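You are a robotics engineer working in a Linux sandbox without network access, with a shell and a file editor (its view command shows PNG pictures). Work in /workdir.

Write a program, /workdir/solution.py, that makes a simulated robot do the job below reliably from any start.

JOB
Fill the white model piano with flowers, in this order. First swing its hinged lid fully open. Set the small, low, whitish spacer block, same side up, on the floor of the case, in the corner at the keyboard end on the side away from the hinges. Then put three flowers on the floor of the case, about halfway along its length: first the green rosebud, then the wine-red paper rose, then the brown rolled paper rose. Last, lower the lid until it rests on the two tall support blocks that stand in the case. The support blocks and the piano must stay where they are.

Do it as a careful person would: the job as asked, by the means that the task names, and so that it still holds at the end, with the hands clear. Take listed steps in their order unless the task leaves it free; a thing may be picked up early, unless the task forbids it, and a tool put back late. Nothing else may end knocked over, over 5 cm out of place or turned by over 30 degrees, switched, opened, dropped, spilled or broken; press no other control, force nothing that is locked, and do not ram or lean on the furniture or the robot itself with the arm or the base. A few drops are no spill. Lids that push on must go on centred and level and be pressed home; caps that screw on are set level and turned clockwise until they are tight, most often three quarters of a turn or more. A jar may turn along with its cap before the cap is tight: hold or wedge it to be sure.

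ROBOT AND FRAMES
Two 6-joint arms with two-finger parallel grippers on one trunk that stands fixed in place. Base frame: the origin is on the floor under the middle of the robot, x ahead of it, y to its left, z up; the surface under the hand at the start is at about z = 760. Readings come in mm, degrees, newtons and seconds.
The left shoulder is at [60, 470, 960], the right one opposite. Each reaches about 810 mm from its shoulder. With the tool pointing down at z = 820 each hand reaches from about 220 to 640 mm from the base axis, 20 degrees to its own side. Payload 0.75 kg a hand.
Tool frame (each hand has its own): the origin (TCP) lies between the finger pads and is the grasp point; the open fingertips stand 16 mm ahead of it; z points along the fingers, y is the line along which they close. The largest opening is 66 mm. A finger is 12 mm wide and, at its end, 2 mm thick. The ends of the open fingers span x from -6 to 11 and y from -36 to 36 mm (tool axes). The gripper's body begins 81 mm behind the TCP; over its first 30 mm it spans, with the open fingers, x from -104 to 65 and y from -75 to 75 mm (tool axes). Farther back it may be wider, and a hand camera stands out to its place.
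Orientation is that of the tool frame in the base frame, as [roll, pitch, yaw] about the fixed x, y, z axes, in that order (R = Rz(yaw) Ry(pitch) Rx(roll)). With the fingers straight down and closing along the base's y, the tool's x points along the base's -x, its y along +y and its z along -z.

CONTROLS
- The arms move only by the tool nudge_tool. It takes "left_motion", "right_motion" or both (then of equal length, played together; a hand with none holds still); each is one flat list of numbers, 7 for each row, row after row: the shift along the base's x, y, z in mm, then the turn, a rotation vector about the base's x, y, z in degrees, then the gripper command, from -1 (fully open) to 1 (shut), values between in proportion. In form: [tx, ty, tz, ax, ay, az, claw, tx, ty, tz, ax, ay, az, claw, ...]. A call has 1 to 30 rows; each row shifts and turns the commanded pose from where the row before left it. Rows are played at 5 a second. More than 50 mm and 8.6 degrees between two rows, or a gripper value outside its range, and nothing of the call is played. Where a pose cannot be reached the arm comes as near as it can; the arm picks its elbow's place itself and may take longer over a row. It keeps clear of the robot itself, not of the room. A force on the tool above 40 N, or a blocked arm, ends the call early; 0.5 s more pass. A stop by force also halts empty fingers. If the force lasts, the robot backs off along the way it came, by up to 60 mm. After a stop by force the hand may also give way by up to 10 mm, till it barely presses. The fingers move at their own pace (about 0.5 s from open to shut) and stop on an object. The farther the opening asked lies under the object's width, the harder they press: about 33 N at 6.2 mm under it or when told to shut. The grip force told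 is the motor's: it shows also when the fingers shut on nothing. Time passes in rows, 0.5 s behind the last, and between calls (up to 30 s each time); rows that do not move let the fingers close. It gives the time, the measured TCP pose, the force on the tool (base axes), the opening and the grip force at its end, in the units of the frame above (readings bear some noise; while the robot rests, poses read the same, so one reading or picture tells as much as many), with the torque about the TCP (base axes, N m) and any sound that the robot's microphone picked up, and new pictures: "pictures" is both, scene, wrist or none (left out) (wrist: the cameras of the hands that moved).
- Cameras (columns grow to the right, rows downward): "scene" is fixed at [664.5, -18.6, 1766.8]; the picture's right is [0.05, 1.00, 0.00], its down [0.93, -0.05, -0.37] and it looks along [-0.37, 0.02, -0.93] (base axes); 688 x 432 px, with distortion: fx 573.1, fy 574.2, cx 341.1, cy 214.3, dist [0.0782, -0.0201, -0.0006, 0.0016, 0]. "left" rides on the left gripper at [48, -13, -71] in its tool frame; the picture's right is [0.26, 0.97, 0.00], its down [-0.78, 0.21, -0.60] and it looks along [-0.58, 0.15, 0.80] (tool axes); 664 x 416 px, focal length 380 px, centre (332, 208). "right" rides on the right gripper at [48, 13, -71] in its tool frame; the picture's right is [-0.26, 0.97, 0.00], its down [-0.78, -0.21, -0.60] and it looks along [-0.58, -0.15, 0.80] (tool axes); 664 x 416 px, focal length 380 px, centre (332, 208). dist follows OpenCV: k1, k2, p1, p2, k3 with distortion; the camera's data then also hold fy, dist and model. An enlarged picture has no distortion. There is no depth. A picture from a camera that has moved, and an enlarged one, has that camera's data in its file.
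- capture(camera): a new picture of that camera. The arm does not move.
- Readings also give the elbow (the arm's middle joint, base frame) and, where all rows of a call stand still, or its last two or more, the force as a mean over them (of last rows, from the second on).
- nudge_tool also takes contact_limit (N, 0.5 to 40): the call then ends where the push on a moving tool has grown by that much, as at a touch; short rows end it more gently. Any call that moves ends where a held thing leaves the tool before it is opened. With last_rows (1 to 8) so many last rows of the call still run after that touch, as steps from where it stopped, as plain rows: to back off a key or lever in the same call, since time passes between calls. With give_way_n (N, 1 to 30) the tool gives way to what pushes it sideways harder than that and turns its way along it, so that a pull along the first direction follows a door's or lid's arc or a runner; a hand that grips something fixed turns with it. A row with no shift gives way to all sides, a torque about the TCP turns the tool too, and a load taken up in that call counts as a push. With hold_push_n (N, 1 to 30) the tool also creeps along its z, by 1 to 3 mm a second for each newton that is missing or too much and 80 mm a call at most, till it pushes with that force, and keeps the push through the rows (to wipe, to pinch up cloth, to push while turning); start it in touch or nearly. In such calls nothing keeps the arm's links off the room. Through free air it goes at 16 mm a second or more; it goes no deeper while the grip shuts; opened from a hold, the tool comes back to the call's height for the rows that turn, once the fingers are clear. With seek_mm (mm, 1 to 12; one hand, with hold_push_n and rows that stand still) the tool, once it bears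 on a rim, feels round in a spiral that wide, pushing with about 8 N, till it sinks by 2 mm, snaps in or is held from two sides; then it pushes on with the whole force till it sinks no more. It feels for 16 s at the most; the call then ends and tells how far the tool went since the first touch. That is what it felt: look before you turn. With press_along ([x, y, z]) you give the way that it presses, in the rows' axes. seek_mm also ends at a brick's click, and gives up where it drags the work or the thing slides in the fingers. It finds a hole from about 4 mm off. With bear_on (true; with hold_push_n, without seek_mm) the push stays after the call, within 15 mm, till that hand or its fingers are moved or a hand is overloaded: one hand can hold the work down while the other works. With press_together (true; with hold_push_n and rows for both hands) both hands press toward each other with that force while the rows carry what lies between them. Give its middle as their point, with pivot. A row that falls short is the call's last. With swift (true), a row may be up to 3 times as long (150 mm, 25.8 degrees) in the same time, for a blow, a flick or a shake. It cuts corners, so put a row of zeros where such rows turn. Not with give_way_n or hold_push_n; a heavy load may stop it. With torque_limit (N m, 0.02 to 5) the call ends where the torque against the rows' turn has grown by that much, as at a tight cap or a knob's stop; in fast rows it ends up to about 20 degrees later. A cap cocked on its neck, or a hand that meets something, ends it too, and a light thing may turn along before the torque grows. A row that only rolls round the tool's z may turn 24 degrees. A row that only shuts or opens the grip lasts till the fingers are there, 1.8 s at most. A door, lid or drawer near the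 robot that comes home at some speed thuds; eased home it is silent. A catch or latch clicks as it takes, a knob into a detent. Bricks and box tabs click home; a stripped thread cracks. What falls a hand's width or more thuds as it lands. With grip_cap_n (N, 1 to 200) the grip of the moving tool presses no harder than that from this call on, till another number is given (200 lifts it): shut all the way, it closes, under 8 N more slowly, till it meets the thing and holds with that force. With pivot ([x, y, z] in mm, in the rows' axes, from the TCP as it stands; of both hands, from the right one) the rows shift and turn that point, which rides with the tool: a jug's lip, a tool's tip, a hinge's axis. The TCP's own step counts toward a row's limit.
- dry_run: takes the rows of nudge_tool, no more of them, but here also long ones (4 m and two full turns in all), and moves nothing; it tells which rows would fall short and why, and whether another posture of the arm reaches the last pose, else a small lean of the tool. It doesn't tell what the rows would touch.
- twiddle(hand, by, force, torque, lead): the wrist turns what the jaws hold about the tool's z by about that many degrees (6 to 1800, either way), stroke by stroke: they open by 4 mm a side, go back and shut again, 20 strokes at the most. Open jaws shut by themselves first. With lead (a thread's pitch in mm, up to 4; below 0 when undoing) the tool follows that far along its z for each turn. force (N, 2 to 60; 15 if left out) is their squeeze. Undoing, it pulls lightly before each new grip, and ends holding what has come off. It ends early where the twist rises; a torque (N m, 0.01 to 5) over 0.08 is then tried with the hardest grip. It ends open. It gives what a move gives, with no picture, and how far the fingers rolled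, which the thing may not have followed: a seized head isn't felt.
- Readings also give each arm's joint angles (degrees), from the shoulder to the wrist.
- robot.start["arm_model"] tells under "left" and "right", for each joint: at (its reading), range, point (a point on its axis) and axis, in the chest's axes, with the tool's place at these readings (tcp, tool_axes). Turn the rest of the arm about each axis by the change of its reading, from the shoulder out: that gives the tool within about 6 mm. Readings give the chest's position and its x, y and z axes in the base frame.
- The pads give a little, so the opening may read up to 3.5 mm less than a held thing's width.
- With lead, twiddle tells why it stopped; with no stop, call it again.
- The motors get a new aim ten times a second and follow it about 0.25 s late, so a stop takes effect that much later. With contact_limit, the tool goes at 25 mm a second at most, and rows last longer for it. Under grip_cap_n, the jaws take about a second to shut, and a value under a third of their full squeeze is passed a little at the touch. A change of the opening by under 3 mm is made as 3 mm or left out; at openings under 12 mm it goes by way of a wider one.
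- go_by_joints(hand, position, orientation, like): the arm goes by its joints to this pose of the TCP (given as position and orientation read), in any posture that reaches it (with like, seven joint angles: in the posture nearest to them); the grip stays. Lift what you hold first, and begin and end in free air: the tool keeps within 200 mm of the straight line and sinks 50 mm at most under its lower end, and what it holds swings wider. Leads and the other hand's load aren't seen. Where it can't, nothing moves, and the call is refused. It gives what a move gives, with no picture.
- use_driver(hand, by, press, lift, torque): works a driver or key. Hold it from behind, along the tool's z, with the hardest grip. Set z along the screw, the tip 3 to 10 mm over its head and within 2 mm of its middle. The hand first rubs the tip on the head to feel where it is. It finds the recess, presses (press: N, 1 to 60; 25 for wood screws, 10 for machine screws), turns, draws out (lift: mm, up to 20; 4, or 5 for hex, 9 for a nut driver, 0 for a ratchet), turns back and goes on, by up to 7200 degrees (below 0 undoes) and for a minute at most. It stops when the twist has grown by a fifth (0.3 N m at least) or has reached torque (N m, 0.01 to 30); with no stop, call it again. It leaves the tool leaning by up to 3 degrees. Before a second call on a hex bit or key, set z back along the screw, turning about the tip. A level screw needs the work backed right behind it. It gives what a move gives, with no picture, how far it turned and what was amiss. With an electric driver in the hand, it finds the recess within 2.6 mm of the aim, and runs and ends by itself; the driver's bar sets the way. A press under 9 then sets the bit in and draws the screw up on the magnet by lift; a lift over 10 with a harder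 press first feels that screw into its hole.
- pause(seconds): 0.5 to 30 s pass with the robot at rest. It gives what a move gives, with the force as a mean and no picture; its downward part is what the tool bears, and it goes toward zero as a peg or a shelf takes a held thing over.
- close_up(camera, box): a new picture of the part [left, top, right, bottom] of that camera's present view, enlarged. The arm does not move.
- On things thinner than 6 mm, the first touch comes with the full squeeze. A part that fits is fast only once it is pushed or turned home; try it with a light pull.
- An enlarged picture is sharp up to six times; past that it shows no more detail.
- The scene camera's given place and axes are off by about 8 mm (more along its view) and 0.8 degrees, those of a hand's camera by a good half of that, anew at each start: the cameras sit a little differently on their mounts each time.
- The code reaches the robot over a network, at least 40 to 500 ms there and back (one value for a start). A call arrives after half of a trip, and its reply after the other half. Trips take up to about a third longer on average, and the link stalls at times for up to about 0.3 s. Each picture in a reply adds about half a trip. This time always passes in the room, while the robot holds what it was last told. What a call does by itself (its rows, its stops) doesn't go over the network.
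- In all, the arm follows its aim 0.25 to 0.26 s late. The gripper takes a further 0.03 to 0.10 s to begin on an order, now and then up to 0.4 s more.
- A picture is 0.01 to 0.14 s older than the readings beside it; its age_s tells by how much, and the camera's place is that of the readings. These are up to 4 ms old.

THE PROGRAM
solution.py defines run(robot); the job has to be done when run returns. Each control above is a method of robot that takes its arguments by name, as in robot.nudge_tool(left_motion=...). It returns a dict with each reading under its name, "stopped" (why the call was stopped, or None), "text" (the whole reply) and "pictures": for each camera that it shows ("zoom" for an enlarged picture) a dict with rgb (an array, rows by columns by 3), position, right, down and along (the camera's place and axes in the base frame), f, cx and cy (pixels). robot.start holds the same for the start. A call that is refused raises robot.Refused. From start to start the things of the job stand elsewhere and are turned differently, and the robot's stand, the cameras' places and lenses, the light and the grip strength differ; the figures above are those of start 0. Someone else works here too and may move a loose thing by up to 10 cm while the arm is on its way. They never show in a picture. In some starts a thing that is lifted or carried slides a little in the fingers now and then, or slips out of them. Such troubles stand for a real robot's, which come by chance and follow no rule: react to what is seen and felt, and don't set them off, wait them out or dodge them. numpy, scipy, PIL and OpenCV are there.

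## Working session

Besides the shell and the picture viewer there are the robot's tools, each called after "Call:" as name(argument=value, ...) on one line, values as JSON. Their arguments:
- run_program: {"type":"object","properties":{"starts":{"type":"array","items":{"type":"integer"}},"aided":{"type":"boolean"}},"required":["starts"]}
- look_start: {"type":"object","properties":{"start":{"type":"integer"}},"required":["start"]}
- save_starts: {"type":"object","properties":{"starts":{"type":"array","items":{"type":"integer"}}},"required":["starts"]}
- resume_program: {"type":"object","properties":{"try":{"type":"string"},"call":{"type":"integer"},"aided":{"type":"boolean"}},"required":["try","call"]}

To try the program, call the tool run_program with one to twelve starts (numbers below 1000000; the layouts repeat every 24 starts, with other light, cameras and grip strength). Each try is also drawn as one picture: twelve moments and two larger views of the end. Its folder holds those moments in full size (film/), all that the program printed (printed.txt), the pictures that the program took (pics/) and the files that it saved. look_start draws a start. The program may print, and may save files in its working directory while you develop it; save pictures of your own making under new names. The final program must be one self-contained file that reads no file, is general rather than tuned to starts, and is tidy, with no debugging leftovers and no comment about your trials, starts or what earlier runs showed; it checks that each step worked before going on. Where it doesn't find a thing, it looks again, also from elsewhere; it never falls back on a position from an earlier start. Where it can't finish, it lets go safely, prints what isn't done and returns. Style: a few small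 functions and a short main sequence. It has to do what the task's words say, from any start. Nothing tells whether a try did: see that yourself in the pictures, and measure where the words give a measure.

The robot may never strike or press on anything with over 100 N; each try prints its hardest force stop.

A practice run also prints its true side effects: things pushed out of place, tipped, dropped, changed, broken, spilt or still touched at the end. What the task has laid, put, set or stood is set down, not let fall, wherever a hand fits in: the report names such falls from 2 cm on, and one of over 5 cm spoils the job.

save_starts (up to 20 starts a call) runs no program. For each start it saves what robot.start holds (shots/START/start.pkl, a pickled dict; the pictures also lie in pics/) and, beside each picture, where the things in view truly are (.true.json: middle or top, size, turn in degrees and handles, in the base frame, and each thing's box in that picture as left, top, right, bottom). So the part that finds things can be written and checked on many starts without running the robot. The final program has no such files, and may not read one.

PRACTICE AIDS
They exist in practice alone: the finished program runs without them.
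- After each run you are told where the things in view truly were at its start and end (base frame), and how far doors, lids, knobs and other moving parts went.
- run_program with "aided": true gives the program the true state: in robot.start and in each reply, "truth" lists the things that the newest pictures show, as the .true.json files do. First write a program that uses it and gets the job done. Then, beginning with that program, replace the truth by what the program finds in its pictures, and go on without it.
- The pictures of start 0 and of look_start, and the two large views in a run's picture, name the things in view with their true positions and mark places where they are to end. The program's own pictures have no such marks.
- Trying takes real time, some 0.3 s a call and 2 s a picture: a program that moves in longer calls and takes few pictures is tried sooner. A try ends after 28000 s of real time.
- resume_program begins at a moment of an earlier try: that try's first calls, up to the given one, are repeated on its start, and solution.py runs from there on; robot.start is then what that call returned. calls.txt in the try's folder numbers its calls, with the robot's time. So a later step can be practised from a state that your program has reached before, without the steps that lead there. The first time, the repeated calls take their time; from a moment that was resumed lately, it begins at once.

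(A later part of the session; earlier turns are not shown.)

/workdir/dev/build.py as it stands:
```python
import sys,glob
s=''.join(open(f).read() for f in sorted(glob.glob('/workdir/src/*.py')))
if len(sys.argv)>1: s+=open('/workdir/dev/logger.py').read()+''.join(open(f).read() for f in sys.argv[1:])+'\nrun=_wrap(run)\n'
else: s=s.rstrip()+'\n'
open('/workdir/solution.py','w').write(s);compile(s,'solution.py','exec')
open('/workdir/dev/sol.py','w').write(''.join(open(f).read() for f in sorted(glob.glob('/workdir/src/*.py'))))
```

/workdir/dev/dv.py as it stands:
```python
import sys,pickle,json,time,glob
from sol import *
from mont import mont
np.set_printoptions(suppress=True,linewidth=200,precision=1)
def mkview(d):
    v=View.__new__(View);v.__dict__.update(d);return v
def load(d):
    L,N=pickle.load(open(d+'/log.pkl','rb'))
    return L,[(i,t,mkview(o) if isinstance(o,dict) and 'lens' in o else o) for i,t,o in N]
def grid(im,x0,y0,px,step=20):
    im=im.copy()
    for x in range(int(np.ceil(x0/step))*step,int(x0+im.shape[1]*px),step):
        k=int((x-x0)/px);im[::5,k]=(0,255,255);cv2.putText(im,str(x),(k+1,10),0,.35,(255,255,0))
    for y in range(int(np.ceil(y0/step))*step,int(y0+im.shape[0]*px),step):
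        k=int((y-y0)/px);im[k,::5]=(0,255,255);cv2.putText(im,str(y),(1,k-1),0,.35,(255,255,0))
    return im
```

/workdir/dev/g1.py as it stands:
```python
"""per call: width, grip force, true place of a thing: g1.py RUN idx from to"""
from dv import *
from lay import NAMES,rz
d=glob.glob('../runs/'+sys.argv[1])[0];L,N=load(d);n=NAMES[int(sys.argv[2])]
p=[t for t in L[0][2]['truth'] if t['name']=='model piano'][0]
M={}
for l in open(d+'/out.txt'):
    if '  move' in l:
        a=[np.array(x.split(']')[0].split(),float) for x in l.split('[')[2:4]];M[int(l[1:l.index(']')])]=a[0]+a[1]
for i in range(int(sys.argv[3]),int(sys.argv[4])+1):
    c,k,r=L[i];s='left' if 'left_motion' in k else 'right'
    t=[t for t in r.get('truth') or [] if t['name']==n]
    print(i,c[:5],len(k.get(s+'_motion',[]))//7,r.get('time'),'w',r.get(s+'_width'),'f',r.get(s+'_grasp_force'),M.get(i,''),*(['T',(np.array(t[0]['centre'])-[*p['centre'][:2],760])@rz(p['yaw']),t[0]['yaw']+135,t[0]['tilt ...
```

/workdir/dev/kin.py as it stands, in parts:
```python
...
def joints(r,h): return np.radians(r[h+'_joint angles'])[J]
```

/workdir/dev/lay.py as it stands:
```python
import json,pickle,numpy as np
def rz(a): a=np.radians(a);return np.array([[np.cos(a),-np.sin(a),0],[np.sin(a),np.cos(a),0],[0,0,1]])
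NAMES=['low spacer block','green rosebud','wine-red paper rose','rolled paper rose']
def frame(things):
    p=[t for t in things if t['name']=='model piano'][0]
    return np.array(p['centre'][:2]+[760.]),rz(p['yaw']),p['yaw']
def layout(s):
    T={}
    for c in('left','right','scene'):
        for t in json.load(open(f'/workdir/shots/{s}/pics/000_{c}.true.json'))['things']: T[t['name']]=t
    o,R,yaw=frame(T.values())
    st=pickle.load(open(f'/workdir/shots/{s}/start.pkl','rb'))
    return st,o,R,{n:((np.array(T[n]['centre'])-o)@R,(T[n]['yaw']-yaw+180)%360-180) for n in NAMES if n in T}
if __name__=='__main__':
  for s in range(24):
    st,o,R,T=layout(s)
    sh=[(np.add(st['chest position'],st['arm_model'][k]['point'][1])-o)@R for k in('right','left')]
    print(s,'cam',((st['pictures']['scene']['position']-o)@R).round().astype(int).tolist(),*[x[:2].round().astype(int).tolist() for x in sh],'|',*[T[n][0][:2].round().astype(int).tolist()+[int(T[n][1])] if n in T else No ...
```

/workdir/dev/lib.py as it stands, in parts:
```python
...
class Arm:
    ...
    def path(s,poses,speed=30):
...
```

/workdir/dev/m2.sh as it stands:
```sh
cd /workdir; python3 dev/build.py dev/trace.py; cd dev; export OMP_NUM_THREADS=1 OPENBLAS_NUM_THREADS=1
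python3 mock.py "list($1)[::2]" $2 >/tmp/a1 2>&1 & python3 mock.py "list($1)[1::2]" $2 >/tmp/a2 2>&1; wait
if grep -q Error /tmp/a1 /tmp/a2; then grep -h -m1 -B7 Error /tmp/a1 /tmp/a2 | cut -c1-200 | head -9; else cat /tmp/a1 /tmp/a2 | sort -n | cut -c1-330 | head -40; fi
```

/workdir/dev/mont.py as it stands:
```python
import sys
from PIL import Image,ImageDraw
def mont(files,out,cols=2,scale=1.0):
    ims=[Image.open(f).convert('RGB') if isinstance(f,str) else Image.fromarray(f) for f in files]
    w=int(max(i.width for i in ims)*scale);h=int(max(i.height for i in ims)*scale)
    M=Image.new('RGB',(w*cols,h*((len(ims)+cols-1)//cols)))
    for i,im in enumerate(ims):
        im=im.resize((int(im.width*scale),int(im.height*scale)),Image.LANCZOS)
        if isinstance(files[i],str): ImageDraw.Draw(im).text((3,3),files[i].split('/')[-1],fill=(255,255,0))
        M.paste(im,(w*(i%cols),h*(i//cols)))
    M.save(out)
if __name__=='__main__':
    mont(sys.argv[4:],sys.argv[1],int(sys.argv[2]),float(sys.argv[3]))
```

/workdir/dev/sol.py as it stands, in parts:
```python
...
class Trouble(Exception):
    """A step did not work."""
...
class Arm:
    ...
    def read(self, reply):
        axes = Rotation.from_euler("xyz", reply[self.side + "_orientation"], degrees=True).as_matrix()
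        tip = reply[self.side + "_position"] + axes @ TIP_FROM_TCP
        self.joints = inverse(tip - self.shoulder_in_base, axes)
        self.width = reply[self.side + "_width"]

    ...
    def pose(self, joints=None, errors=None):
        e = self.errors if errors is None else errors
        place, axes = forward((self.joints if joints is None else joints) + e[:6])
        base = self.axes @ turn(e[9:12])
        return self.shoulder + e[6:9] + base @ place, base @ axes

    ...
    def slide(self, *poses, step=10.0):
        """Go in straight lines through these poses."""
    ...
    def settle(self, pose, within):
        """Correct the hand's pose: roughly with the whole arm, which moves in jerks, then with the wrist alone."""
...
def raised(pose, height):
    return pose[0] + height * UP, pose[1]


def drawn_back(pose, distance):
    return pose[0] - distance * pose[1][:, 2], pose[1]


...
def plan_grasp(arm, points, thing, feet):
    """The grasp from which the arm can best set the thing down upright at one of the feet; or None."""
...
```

```bash
cd /workdir/dev; python3 g1.py 019_start9 2 106 116 | cut -c1-60 | tr '\n' ';'; echo; python3 - <<'E'
from dv import *
for d in sorted(glob.glob('../runs/01[458]_*')):
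    L,N=load(d);cap=0;F=[]
    for n,k,r in L:
        cap=k.get('grip_cap_n',cap)
        if cap==5 and 'right_motion' in k and r['right_width']>10: F.append(r['right_grasp_force'])
    if F: print(d[8:],np.percentile(F,(0,50,100)),end='; ')
E
```

```text
106 nudge 5 267.7 w 17.6 f 3.6  T [130.1 -24.   14. ] 269.0 ;107 nudge 2 269.3 w 35.6 f 0.1  T [130.1 -24.   14. ] 268.0 ;108 nudge 5 272.3 w 17.6 f 6.1  T [129.4 -23.3  14. ] 268.0 ;109 nudge 2 273.9 w 35.6 f 0.0  T [129.4 -24.7  14. ] 267.0 ;110 nudge 5 276.9 w 16.7 f 5.3  T [128.7 -24.   14. ] 268.0 ;111 nudge 2 279.3 w 35.9 f 0.0  T [129.4 -23.3  14. ] 267.0 ;112 nudge 5 282.9 w 14.5 f 6.1  T [130.1 -24.   15. ] 267.0 ;113 nudge 2 284.5 w 36.1 f 0.1  T [128.7 -24.   14. ] 267.0 ;114 nudge 5 287.7 w 13.0 f 8.2  T [129.4 -23.3  14. ] 267.0 ;115 nudge 2 289.3 w 36.3 f 0.1  T [128.7 -24.   14. ] 268.0 ;116 nudge 5 292.1 w 11.0 f 9.1  T [127.3 -24.   15. ] 267.0 ;
014_start1 [2.3 3.7 4.9]; 014_start2 [2.8 3.3 4.4]; 015_start10 [2.5 3.2 5.1]; 015_start12 [2.7 4.2 7.2]; 015_start15 [3.2 4.  5. ]; 015_start16 [2.5 4.  6.2]; 015_start22 [2.3 3.2 6.7]; 015_start5 [2.4 3.4 6.9]; 015_start7 [2.5 3.5 6.2]; 015_start8 [2.4 3.6 5.7]; 015_start9 [2.8 3.4 5.4]; 018_start10 [0.  2.6 5.4]; 018_start12 [0.  2.8 5.8]; 018_start7 [2.  3.1 4.7]; 
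```

Call:
resume_program(try="019_start9", call=107, aided=true)

```text
start 9: the program ran to its end; ended at 270 s after 0 calls; force stops 0; side effects: none; picture: runs/022_start9/film.png
truly, at the start (base frame, mm): piano lid middle [499.0, -68.0, 873.0], turned to 11.9 degrees (shut 12.0, open 96.0); low spacer block middle [447.0, -194.0, 768.0], turned -173.0 degrees; piano case front corner top [415.0, -68.0, 835.0], turned -135.0 degrees; green rosebud middle [330.0, -97.0, 773.0], turned -113.0 degrees; piano case top [513.0, -57.0, 835.0], turned -135.0 degrees; wine-red paper rose middle [374.0, -156.0, 774.0], turned 115.0 degrees; rolled paper rose middle [624.0, 184.0, 768.0], turned -47.0 degrees; tall support block middle [445.0, -38.0, 853.0], turned -135.0 degrees; tall support block middle [530.0, -124.0, 853.0], turned -135.0 degrees; model piano middle [488.0, -78.0, 808.0], turned -135.0 degrees
truly, at the end (base frame, mm): piano lid middle [499.0, -68.0, 873.0], turned to 11.9 degrees (shut 12.0, open 96.0); low spacer block middle [447.0, -194.0, 768.0], turned -173.0 degrees; green rosebud middle [329.0, -98.0, 773.0], turned -109.0 degrees; piano case top [513.0, -57.0, 835.0], turned -135.0 degrees; wine-red paper rose middle [379.0, -153.0, 774.0], turned 133.0 degrees; rolled paper rose middle [623.0, 183.0, 768.0], turned -46.0 degrees; model piano middle [488.0, -78.0, 808.0], turned -135.0 degrees; tall support block middle [445.0, -38.0, 853.0], turned -135.0 degrees; sanding block middle [530.0, -361.0, 775.0], turned -45.0 degrees; wooden craft stick middle [682.0, -110.0, 761.0], turned -49.0 degrees; large wooden heart middle [741.0, -261.0, 761.0], turned -130.0 degrees; art brush middle [682.0, -407.0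, 765.0], turned -45.0 degrees; art brush middle [701.0, -387.0, 765.0], turned -45.0 degrees; art brush middle [721.0, -368.0, 765.0], turned -45.0 degrees; sponge middle [647.0, -484.0, 776.0]
truly, parts that move: piano lid turns from 12 (shut) to 96 (open) degrees: 11.9 at the start, 11.9 to 11.9 on the way, 11.9 at the end
```

```bash
cd /workdir; cat > dev/ed.py <<'E'
def ed(name,*pairs):
    import glob
    p,=glob.glob(f'/workdir/src/{name}*');s=open(p).read()
    for a,b in zip(pairs[::2],pairs[1::2]):
        if isinstance(a,tuple):
            i=s.index(a[0]);j=s.index(a[1],i) if a[1] else len(s);s=s[:i]+b+s[j:]
        else:
            assert s.count(a)==1,(s.count(a),a);s=s.replace(a,b)
    open(p,'w').write(s)
E
cd dev; python3 - <<'E'
from ed import ed
ed('10','from itertools import islice','from itertools import accumulate, islice')
ed('20','(28, 23.5, 16), None, 12,','(28, 23.5, 16), None, 10,','(0.0, 0.28), 5,','(0.0, 0.28), 4,','(0.25, 0.06), 5,','(0.25, 0.06), 4,','(0.08, 0.23), 5,','(0.08, 0.23), 4,')
ed('30','''        ways = np.clip(np.diff(path, axis=0) / 0.002, -1, 1)
        aims = list(path[1:] + JOINT_SLACK * ways)
''','''        ways = list(accumulate(np.diff(path, axis=0) / 0.002, lambda a, b: np.clip(a + b, -1, 1), initial=0))
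        aims = list(path[1:] + JOINT_SLACK * ways[1:])
''','''TIP_FROM_WRIST, swivelled))
''','''TIP_FROM_WRIST, swivelled))
        if np.linalg.norm(self.pose()[0] - pose[0]) > 9:
            raise Trouble(f"the {self.side} hand does not get to its goal")
''')
ed('40','''            options.append((room - 0.5 * opening * (room > 3) + 40 * (room > 3) - 0.5 * abs(joints[5]),
''','''            if thing.kind is RED:
                room /= 1 + ((opening - straddle - width) / 2.5) ** 2
            options.append((room - 0.5 * opening * (room > 3) + 40 * (room > 3) - 0.5 * abs(joints[5]),
''','def plan_grasp(arm, points, thing, feet):','def plan_grasp(arm, points, thing, feet, room=-2):','release.room > -2:','release.room > room:')
ed('60','if plan_grasp(arm, points, thing, [foot]):','if plan_grasp(arm, points, thing, [foot], room=5):','np.mgrid[190:191, -400:400:12, 835:891:18]','np.mgrid[196:197, -400:400:12, 835:896:20]',
'arm.settle(drawn_back(grasp.pose, 28), 3)','arm.settle(drawn_back(grasp.pose, 28), 2.5)','drawn_back(grasp.pose, 2), step=6','drawn_back(grasp.pose, 1), step=6','arm.settle(grasp.pose, 2.2)','arm.settle(grasp.pose, 1.3)',
'else 15), 3)','else 15), 2)','arm.settle(raised(pose, 5), 2.5)','arm.settle(raised(pose, 6), 1.5)',
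'''        arm.slide(*[poses(end + (pause - end) * rest ** 2) for rest in np.linspace(1, 0, 25)[1:]])
        arm.slide(poses(goal, 6), poses(goal, 6, 25), step=5)
''','''        arm.slide(*[poses(end + (pause - end) * rest ** 2) for rest in np.linspace(1, 0, 22)[1:]])
        arm.slide(poses(goal, 6), step=1)
        arm.slide(poses(goal, 6, 25), step=5)
''')
E
cd ..; bash dev/m2.sh 'range(24)' | cut -c1-110
```

```text
    ~~~~~~^^
  File "/workdir/dev/sol.py", line 1148, in gather
    self.bring_near(kind)
    ~~~~~~~~~~~~~~~^^^^^^
  File "/workdir/dev/sol.py", line 1138, in bring_near
    if plan_grasp(arm, points, thing, [foot], room=5):
       ~~~~~~~~~~^^^^^^^^^^^^^^^^^^^^^^^^^^^^^^^^^^^^
TypeError: go.<locals>.pg() got an unexpected keyword argument 'room'
--
```

```bash
cd /workdir && ls && wc -l src/*.py && cat dev/mock.py | head -150 && cat dev/m2.sh
```

```text
dev
pics
runs
shots
solution.py
src
start0
view
  367 src/10_base.py
   65 src/20_room.py
  113 src/25_sight.py
  222 src/30_arm.py
  147 src/40_plan.py
  338 src/60_job.py
 1252 total
"""kinematic mock: tests the planning on all layouts (no pictures)"""
import sol,sys,traceback
from dv import *
from lay import layout,NAMES
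from types import SimpleNamespace as NS
class Rob:
    class Refused(Exception): pass
def go(s,seed=None,verbose=False,fixed=None):
    st,o,R,T=layout(s);rob=Rob();rob.start=st;out=[];rows=[0]
    W={k:Thing(k,at_height(T[n][0],0),T[n][1]+(90 if k is RED else 0)) for k,n in zip(KINDS,NAMES)}
    edge=(np.array([488,-78,760.])-o)@R+[237,-177,0]
    if seed is not None:
        rng=np.random.default_rng(seed);k=KINDS[rng.integers(4)]
        while 1:
            a=rng.uniform(0,7);f=W[k].foot+rng.uniform(30,100)*np.array([np.cos(a),np.sin(a),0])
            if f[0]<edge[0]-15 and f[1]>edge[1]+12 and not inside(CASE,f) and room_beside(piano_points(12),f)>25 and all(np.linalg.norm(f-t.foot)>40 for t in W.values() if t.kind is not k): break
        W[k]=Thing(k,f,rng.uniform(0,360));out.append(f'MOVED {k.name[:5]} {f[:2].round()}')
    if fixed: W.update(fixed)
    whole=View(st['pictures']['scene']);whole.place,whole.axes=(whole.place-o)@R,whole.axes@R
    top=NS(holds=lambda p:(p[...,0]<edge[0])&(p[...,1]>edge[1]),bare_round=lambda p:np.minimum(edge[0]-p[...,0],p[...,1]-edge[1]))
    sol.Scene=lambda r:NS(base_place=-o@R,base_axes=R.T,level=lambda v:0,tiles=[],top=top,whole=whole,look_at=lambda *a:whole)
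    def follow(a,path): a.joints=path[-1];rows[0]+=len(path)+7;a.width=a.opening or a.width
    def grip(a,op,f=0):
        a.opening=a.width=op;p=a.pose()[0]
        if op==0:
            k=min(W,key=lambda k:np.linalg.norm(W[k].foot-p));a.width={SPACER:23,BUD:21,RED:21,ROLLED:23}[k];a.held=k
            if k is SPACER and abs(a.pose()[1][:,1]@about_z(np.radians(W[k].yaw))[:,0])>.7: a.width=27.5
        elif getattr(a,'held',0): W[a.held]=Thing(a.held,at_height(p,FLOOR*(p[2]>50)),np.degrees(np.arctan2(*a.pose()[1][1::-1,0])));a.held=None
    Arm.follow,Arm.grip=follow,grip
    Arm.look=lambda a:(a.sightings.append(0),NS(place=a.camera(a.joints,a.errors)[0]))[1];Arm.learn=lambda a,*x:a.sightings.append(0);Arm.find_mount=lambda *a:True
    Job.match=lambda j,v,k,f:(1.,W[k]) if np.abs(W[k].foot-f).max()<40 else (0.,None)
    sol.lid_angle_in=lambda v,e:e
    sol.print=lambda *a:out.append('!!'+' '.join(map(str,a)))
    def pg(*a):
        r=plan_grasp(*a)
        if sys._getframe(1).f_code.co_name=='close_in' and r: out.append(f'{a[2].kind.name[0]}{r.lean:3d} {r.room:2.0f}')
        return r
    def br(*a):
        r=best_release(*a)
        if sys._getframe(1).f_code.co_name=='set_down' and r: out.append(f'>{r.room:2.0f}'+('' if r.foot[2] else str(r.foot[:2].astype(int)))+' |')
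        return r
    sol.plan_grasp,sol.best_release=pg,br
    t=time.time()
    try: sol.run(rob)
    except Exception: out.append(traceback.format_exc()[-600:])
    if verbose or any(x.startswith('!!') or 'Error' in x for x in out): print(s,seed,*dict.fromkeys(out) if not verbose else out,rows[0]//5,'s cpu',round(time.time()-t),flush=True)
if __name__=='__main__':
    for s in eval(sys.argv[1]): go(s%24,s if s>23 else None,s<24 or len(sys.argv)>2)
cd /workdir; python3 dev/build.py dev/trace.py; cd dev; export OMP_NUM_THREADS=1 OPENBLAS_NUM_THREADS=1
python3 mock.py "list($1)[::2]" $2 >/tmp/a1 2>&1 & python3 mock.py "list($1)[1::2]" $2 >/tmp/a2 2>&1; wait
if grep -q Error /tmp/a1 /tmp/a2; then grep -h -m1 -B7 Error /tmp/a1 /tmp/a2 | cut -c1-200 | head -9; else cat /tmp/a1 /tmp/a2 | sort -n | cut -c1-330 | head -40; fi
```

```bash
cd /workdir && cat src/10_base.py src/20_room.py
```

```text
"""Fill the model piano with flowers.

All places are in the piano's frame, in mm: the origin lies on the table under
the piano's middle, x points away from the hinges, y from the keyboard to the
tail and z up. The scene camera finds that frame from the lid's outline and maps
the table's grain. Each hand finds its true pose from that grain and learns from
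it how its readings err. A hand's pose is that of the point between its fingertips.
"""
from collections import namedtuple
from functools import partial
from itertools import accumulate, islice

import cv2
import numpy as np
from scipy.ndimage import map_coordinates
from scipy.optimize import differential_evolution, least_squares
from scipy.spatial.transform import Rotation

# The piano's shape. The lid's outline is given as (distance from the hinge, y).
HINGE = np.array([-78.3, 0.0, 97.0])
FLOOR, RIM = 75.0, 97.0
LID_SHUT, LID_OPEN, LID_WIDTH = 12.0, 96.0, 152.6
LID = np.array([
    (0, -88.3), (152.6, -88.3), (152.6, -48), (151.5, -42), (148, -35.5), (142, -30),
    (133, -24), (124, -17), (118, -10), (115, -4), (114, 3), (114, 60), (113, 72),
    (110, 84), (105, 95), (98, 104), (90, 111), (80, 115), (68, 117.5), (53, 118.3),
    (40, 117), (28, 113.5), (17, 107), (8, 98), (2.5, 88), (0.3, 78)])
HINGE_TABS = [(-15, -55), (-15, -43), (-15, 37), (-15, 49)]
CASE, WALL = LID + HINGE[:2], 3.3
KEYBOARD = np.array([(-77, -117), (75, -117), (75, -88), (-77, -88)])
SUPPORTS, SUPPORT = [(2.3, -58.7), (2.3, 62.2)], (28.0, 23.5, 36.0)

# The robot's build.
TABLE_IN_BASE = 760.0
UPPER_ARM, FOREARM, KINK = 305.85, 300.0, np.radians(11.23)
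TIP_FROM_TCP = np.array([3.3, 0.0, 16.0])
TIP_FROM_WRIST = TIP_FROM_TCP + [0, 0, 199.7]
WIDEST = 66.0
# The hand's body: from and to along its x, half width, from and to behind the fingertips.
HAND_BOXES = [(-33, 33, 75, 87, 115), (-107, 0, 25, 95, 140), (0, 62, 35, 80, 120), (-35, 35, 35, 87, 260)]
JOINT_LOW = np.radians([-110, -40, 36, -110, 14, -168])
JOINT_HIGH = np.radians([110, 66, 150, 110, 120, 168])
JOINT_SLACK = np.radians([0.1, 1.08, 0.35, 0.06, 0.14, 0.08])

# Handling: the distance from which a hand looks before it closes in, the room that is
# ample round it, and the opening and least tilt with which it swings the lid.
HOVER, AMPLE, LID_JAWS, LID_TILT = 45.0, 9.0, 52.0, 38

# The maps of the table: a fine one of its grain and a coarse one of its top.
CELL, MAP_CORNER, MAP_SIZE = 0.6, np.array([-450.0, -240.0]), (1280, 960)
TOP_CELL, TOP_CORNER, TOP_SIZE = 3.0, np.array([-480.0, -345.0]), (300, 240)
UP = np.array([0.0, 0.0, 1.0])


class Trouble(Exception):
    """A step did not work."""


# ---------------------------------------------------------------- geometry

def turn(vector):
    return cv2.Rodrigues(np.asarray(vector, float))[0]


def turn_vector(matrix):
    return Rotation.from_matrix(matrix).as_rotvec()


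def about_y(angle):
    return turn([0, angle, 0])


def about_z(angle):
    return turn([0, 0, angle])


def hand_axes(yaw, lean=0.0, bank=0.0):
    """Fingers down, the camera on the side of yaw; lean tips the fingers away
    from the camera's side and bank tips them along their closing line (degrees)."""
    upright = Rotation.from_euler("ZYX", [yaw, lean, bank], degrees=True)
    return upright.as_matrix() @ np.diag([1.0, -1.0, -1.0])


def lid_axes(angle):
    """Columns: outward along the lid, along the hinge, out of the lid's top."""
    return about_y(-np.radians(angle))


def along_outline(polygon, step):
    """Points along an anticlockwise polygon, and their outward normals."""
    points, normals = [], []
    for a, b in zip(polygon, np.roll(polygon, -1, 0)):
        length = np.linalg.norm(b - a)
        count = max(1, round(length / step))
        points += [a + (b - a) * (i + 0.5) / count for i in range(count)]
        normals += [np.array([b[1] - a[1], a[0] - b[0]]) / length] * count
    return np.array(points), np.array(normals)


def at_height(points, z):
    points = np.asarray(points, float)[..., :2]
    return np.concatenate([points, np.full_like(points[..., :1], z)], -1)


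def lid_edge(angle, step):
    points, normals = along_outline(LID, step)
    axes = lid_axes(angle)
    return HINGE + at_height(points, 3) @ axes.T, at_height(normals, 0) @ axes.T


# ---------------------------------------------------------------- pictures

class View:
    """A picture with its camera's place and axes (rows: right, down, along)."""

    def __init__(self, picture, place=None, axes=None):
        self.lens = np.array([[picture["f"], 0, picture["cx"] - 0.5],
                              [0, picture.get("fy", picture["f"]), picture["cy"] - 0.5],
                              [0, 0, 1]])
        self.rgb = np.ascontiguousarray(picture["rgb"], np.uint8)
        if picture.get("dist") is not None:
            self.rgb = cv2.undistort(self.rgb, self.lens, np.array(picture["dist"], float))
        self.size = np.array(self.rgb.shape[1::-1])
        told = np.array([picture["right"], picture["down"], picture["along"]])
        self.place = np.array(picture["position"] if place is None else place, float)
        self.axes = Rotation.from_matrix(told).as_matrix() if axes is None else axes

    def project(self, points):
        q = (np.asarray(points, float) - self.place) @ (self.lens @ self.axes).T
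        return q[..., :2] / np.maximum(q[..., 2:], 1e-3)

    def shows(self, points):
        pixels = self.project(points)
        return ((pixels > 1) & (pixels < self.size - 2)).all(-1)

    def locate(self, pixels, z):
        """Where the rays through these pixels reach the height z."""
        rays = at_height(pixels, 1) @ np.linalg.inv(self.lens).T @ self.axes
        return self.place + rays * (z - self.place[2]) / rays[..., 2:]

    def colours(self, points):
        """The picture's colours at a two-dimensional array of points."""
        pixels = np.clip(self.project(points), -9, 9999).astype(np.float32)
        return cv2.remap(self.rgb, pixels, None, cv2.INTER_CUBIC, borderMode=cv2.BORDER_REPLICATE)

    def from_above(self, corner, size, z, cell=CELL):
        """The picture laid onto the level z (columns x, rows y), and where it is valid."""
        grid = at_height(corner + cell * np.indices(size).T, z)
        return self.colours(grid), self.shows(grid)


def blur(image, sigma):
    return cv2.GaussianBlur(image, (0, 0), sigma)


def lightness(rgb):
    return np.log(cv2.cvtColor(rgb, cv2.COLOR_RGB2GRAY).astype(np.float32) + 8)


def grain(rgb):
    """The fine pattern of a surface, freed of light and shade."""
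    light = lightness(rgb)
    fine = blur(light, 1.2) - blur(light, 4)
    return fine / np.sqrt(blur(fine * fine, 5) + 1e-5)


# ---------------------------------------------------------------- piano and table

def search_piano(view):
    """The piano's rough place and turn in the base frame, from the lid's outline."""
    corner, size, cell = np.array([100.0, -600.0]), (400, 480), 2.5
    level = TABLE_IN_BASE + RIM + 16
    rgb, valid = view.from_above(corner, size, level, cell)
    slope = np.dstack(np.gradient(blur(lightness(rgb), 1.5))[::-1])
    slope *= valid[..., None] / (np.linalg.norm(slope, axis=2, keepdims=True) + 0.03)
    points, normals = lid_edge(LID_SHUT, 4)
    slant = view.axes[2, :2] / view.axes[2, 2]
    best = (-np.inf,)
    for yaw in np.radians(np.arange(0, 360, 3)):
        p, n = points @ about_z(yaw).T, normals @ about_z(yaw).T
        spots = p[:, :2] - (p[:, 2:] + TABLE_IN_BASE - level) * slant
        columns, rows = (np.round(spots / cell).astype(int) + 64).T
        pattern = np.zeros((129, 129, 2), np.float32)
        pattern[rows, columns] = -n[:, :2]
        _, score, _, spot = cv2.minMaxLoc(cv2.matchTemplate(slope, pattern, cv2.TM_CCORR))
        if score > best[0]:
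            best = score, at_height(corner + cell * (np.array(spot) + 64), TABLE_IN_BASE), yaw
    return best[1], about_z(best[2])


def align_to_lid(view):
    """Shift and turn the view's camera till the shut lid's outline fits its picture.
    Returns the share of the outline that lies on an edge."""
    (points, normals), steps = lid_edge(LID_SHUT, 2), np.arange(-100, 101) / 4
    middle, rows = points.mean(0), np.arange(len(points))
    effects = np.c_[normals[:, :2], (normals * (points - middle)).sum(1), np.cross(points, normals)[:, 2]]
    for spread in np.outer((1, 0.15), (7, 7, 0.04, 0.05)):
        grey = view.colours(points[:, None] + normals[:, None] * steps[:, None]).mean(2)
        fall = -np.gradient(cv2.GaussianBlur(grey, (13, 1), 2), axis=1) / np.median(grey[:, :80])
        edges = np.tanh(np.sqrt(fall.clip(0) / 0.03))

        def under(x):
            return map_coordinates(edges, [rows, 100 - 4 * effects @ x], order=1)

        x = differential_evolution(lambda x: -under(x).mean(), np.c_[-spread, spread],
                                   strategy="rand1bin", popsize=25, tol=1e-3, seed=0, polish=False).x
        view.place = about_z(x[3]) @ (view.place + x[2] * (view.place - middle)) + at_height(x, 0)
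        view.axes = view.axes @ about_z(x[3]).T
    return (under(x) > 0.35).mean()


def camera_from(points, pixels, view):
    """The camera place and axes, near the view's, that show the points at these pixels."""
    _, spin, shift = cv2.solvePnP(points, pixels, view.lens, None,
                                  turn_vector(view.axes).reshape(3, 1),
                                  (-view.axes @ view.place).reshape(3, 1), True)
    return (-turn(spin).T @ shift).ravel(), turn(spin)


def summit(before, top, after):
    return 0.5 * (before - after) / min(before - 2 * top + after, -1e-6)


class TableMap:
    """The table's grain as the scene camera sees it."""

    def __init__(self, views):
        self.grain = np.zeros(MAP_SIZE[::-1], np.float32)
        for view in views:
            rgb, valid = view.from_above(MAP_CORNER, MAP_SIZE, 0)
            self.grain[valid] = grain(rgb)[valid]

    def matches(self, view, reach, step, least, half=16):
        """Points of the table and the view's pixels that show them."""
        rgb, valid = view.from_above(MAP_CORNER, MAP_SIZE, 0)
        seen, rim, pairs = grain(rgb), half + reach, []
        valid = cv2.erode((valid & (self.grain != 0)).astype(np.uint8), np.ones((2 * half,) * 2))
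        below = (view.place[:2] - MAP_CORNER) / CELL
        for y in range(rim, MAP_SIZE[1] - rim, step):
            for x in range(rim, MAP_SIZE[0] - rim, step):
                if not valid[y, x] or CELL * np.hypot(*(below - (x, y))) > 2 * view.place[2]:
                    continue
                fit = cv2.matchTemplate(self.grain[y - rim:y + rim, x - rim:x + rim],
                                        seen[y - half:y + half, x - half:x + half],
                                        cv2.TM_CCOEFF_NORMED)
                _, top, _, (i, j) = cv2.minMaxLoc(fit)
                if top > least and 0 < min(i, j) and max(i, j) < 2 * reach:
                    pairs.append([(x + i - reach + summit(*fit[j, i - 1:i + 2]),
                                   y + j - reach + summit(*fit[j - 1:j + 2, i])), (x, y)])
        pairs = at_height(MAP_CORNER + CELL * np.reshape(pairs, (-1, 2, 2)), 0)
        return pairs[:, 0], view.project(pairs[:, 1])

    def register(self, view, twists=(0,)):
        """Give the view its true camera pose. Returns the matches, or None if it can't."""
        place, axes = view.place, view.axes
        step = int(np.clip(place[2] / 8, 12, 30))
        for twist in twists:
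            view.place, view.axes = place, axes @ about_z(np.radians(twist))
            for reach, least, slack in ((70, 0.4, 1.5), (8, 0.55, 0.6), (3, 0.65, 0.4)):
                points, pixels = self.matches(view, reach, step, least)
                if len(points) < 12:
                    break
                _, agree = cv2.findHomography(view.locate(pixels, 0)[:, :2], points[:, :2],
                                              cv2.RANSAC, slack)
                if agree is None or agree.sum() < (10 if reach > 3 else 20):
                    break
                points, pixels = points[agree.ravel() > 0], pixels[agree.ravel() > 0]
                view.place, view.axes = camera_from(points, pixels, view)
                if np.linalg.norm(view.place - place) > 80:
                    break
            else:
                return points, pixels
        view.place, view.axes = place, axes
        return None


class TableTop:
    """Where the table's top is and where it is bare, by its colour in the scene camera's view."""

    def __init__(self, view):
        grid = at_height(TOP_CORNER + TOP_CELL * np.indices(TOP_SIZE).T, 0)
        tint, shown = tints(view.colours(grid), 0.8), in_sight(view, grid, LID_SHUT)
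        tint -= np.median(tint[shown & (np.linalg.norm(grid, axis=2) < 160)], axis=0)
        other = (np.abs(tint[..., :2].sum(2)) > 0.17) | (np.abs(tint[..., 2]) > 0.8)
        bare = cv2.medianBlur((~(shown & other)).astype(np.uint8), 3)
        self.rooms = TOP_CELL * cv2.distanceTransform(bare, cv2.DIST_L2, 5)
        self.mask = cv2.morphologyEx(bare, cv2.MORPH_CLOSE,
                                     cv2.getStructuringElement(cv2.MORPH_ELLIPSE, (25, 25))) > 0

    @staticmethod
    def cells(points):
        cells = np.clip(np.round((points[..., :2] - TOP_CORNER) / TOP_CELL), 0, np.subtract(TOP_SIZE, 1))
        return cells[..., 1].astype(int), cells[..., 0].astype(int)

    def holds(self, points):
        return self.mask[self.cells(points)]

    def bare_round(self, points):
        return self.rooms[self.cells(points)]


class Scene:
    """The fixed camera, placed in the piano's frame."""

    def __init__(self, robot):
        self.robot = robot
        for _ in range(3):
            self.whole = View(robot.capture(camera="scene")["pictures"]["scene"])
            told_place, told_axes = self.whole.place, self.whole.axes
            origin, axes = search_piano(self.whole)
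            self.whole.place, self.whole.axes = (told_place - origin) @ axes, told_axes @ axes
            self.lid_view = self.look_at((-10, 10, RIM + 16))
            if self.align() > 0.55:
                break
        else:
            raise Trouble("the piano was not found")
        self.base_axes = self.whole.axes.T @ told_axes
        self.base_place = self.whole.place - self.base_axes @ told_place
        self.base_place[2] = -TABLE_IN_BASE
        self.tiles = list(self.survey())
        self.table, self.top = TableMap(self.tiles), TableTop(self.whole)

    def align(self):
        share = align_to_lid(self.lid_view)
        self.whole.place, self.whole.axes = self.lid_view.place, self.lid_view.axes
        return share

    def look_at(self, point, cell=CELL):
        """A close-up round the point, with pixels of about this size."""
        whole = self.whole
        depth = (point - whole.place) @ whole.axes[2]
        size = np.round(whole.size / np.clip(depth / whole.lens[0, 0] / cell, 1, 6))
        corner = np.clip(np.round(whole.project(point) - size / 2), 0, whole.size - size)
        reply = self.robot.close_up(camera="scene", box=[int(v) for v in (*corner, *(corner + size))])
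        return View(reply["pictures"]["zoom"], whole.place, whole.axes)

    def survey(self):
        """Close-ups of the table all round the piano."""
        for x in (170, 0, -170, -320):
            for y in (-70, 110):
                yield self.look_at((x, y, 0))

    def level(self, hand_views):
        """Take out the camera's tilt: only a level map agrees with the hands' pictures."""
        place = self.whole.place
        found = [(view, self.table.register(view, (0, -4, 4, -8, 8))) for view in hand_views]

        def misfit(tilt):
            errors = [0.1 * tilt]
            for view, (points, pixels) in (pair for pair in found if pair[1]):
                rays = (points - place) @ turn(np.radians([*tilt, 0])).T
                points = place - rays * place[2] / rays[:, 2:]
                view.place, view.axes = camera_from(points, pixels, view)
                errors.append((view.project(points) - pixels).ravel())
            return np.concatenate(errors)

        level = misfit(np.zeros(2))
        slopes = np.column_stack([misfit(step) - level for step in np.eye(2)])
        tilt = np.linalg.lstsq(slopes, -level, rcond=None)[0]
        righting = turn(np.radians([*tilt, 0]))
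        self.lid_view.place, self.lid_view.axes = righting @ place, self.whole.axes @ righting.T
        self.align()
        for tile in self.tiles:
            tile.place, tile.axes = self.whole.place, self.whole.axes
        self.table, self.top = TableMap(self.tiles), TableTop(self.whole)


# ---------------------------------------------------------------- things and room

# size: length, width and height. hue: redness and yellowness against the ground.
# squeeze: the grip's force. parting: how much the fingers open to let go. goal: where it goes.
Kind = namedtuple("Kind", "name size hue squeeze parting goal")
SPACER = Kind("spacer block", (28, 23.5, 16), None, 10, 7, (41, -55))
BUD = Kind("green rosebud", (26, 26, 26), (0.0, 0.28), 4, 12, (-39, -22))
RED = Kind("wine-red paper rose", (39, 29, 28), (0.25, 0.06), 4, 15, (-31, 22))
ROLLED = Kind("rolled paper rose", (24, 24, 15), (0.08, 0.23), 4, 9, (-8, -8))
KINDS = (SPACER, BUD, RED, ROLLED)

# Where a thing's middle may end: in the case's corner, or halfway along it.
CORNER, HALFWAY = ((31, -74), (58, -45)), ((-66, -35), (2, 41))

# foot: the point under its middle. yaw: the direction of its length, in degrees.
Thing = namedtuple("Thing", "kind foot yaw")


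def in_place(thing):
    low, high = CORNER if thing.kind is SPACER else HALFWAY
    return thing.foot[2] == FLOOR and (low < thing.foot[:2]).all() and (thing.foot[:2] < high).all()


def prism(polygon, low, high, step=4.0):
    """Points on the sides of an upright prism."""
    ring = along_outline(np.array(polygon, float), step)[0]
    return np.vstack([at_height(ring, z) for z in np.arange(high, low, -12.0)])


def rectangle(middle, length, width, yaw=0.0):
    corners = np.array([(-1, -1), (1, -1), (1, 1), (-1, 1)]) * (length, width) / 2
    return middle[:2] + corners @ about_z(np.radians(yaw))[:2, :2].T


def inside(polygon, points):
    """Whether points lie within a polygon, seen from above."""
    x, y, crossings = points[..., 0], points[..., 1], 0
    for (x0, y0), (x1, y1) in zip(polygon, np.roll(polygon, -1, 0)):
        if y0 != y1:
            crossings = crossings + (((y0 > y) != (y1 > y)) & (x < x0 + (y - y0) * (x1 - x0) / (y1 - y0)))
    return crossings % 2 == 1


def piano_points(lid_angle):
    """Points on the case, keyboard, support blocks and lid."""
    grid = np.mgrid[0:LID_WIDTH:8, -88:120:8].reshape(2, -1).T
    sheet = np.vstack([grid[inside(LID, grid)], along_outline(LID, 4)[0], HINGE_TABS])
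    outer, normals = along_outline(CASE, 3)
    return np.vstack([
        prism(CASE, 30, RIM, 6), at_height(outer - WALL * normals, RIM),
        at_height(outer - WALL * normals, FLOOR + 10), prism(KEYBOARD, 30, FLOOR + 10, 6),
        *[prism(rectangle(np.array(middle), *SUPPORT[:2]), FLOOR, FLOOR + SUPPORT[2]) for middle in SUPPORTS],
        *[HINGE + at_height(sheet, face) @ lid_axes(lid_angle).T for face in (0, 6)]])


def thing_points(thing):
    length, width, height = thing.kind.size
    if thing.kind is SPACER:
        return prism(rectangle(thing.foot, length, width, thing.yaw), thing.foot[2], thing.foot[2] + height)
    angles = np.radians(np.arange(0, 360, 15))
    ring = np.c_[length * np.cos(angles), width * np.sin(angles)] / 2
    shell = np.vstack([at_height(ring * size, height * level) for size, level in ((1, 0.3), (1, 0.7), (0.6, 1))])
    return thing.foot + shell @ about_z(np.radians(thing.yaw)).T
```

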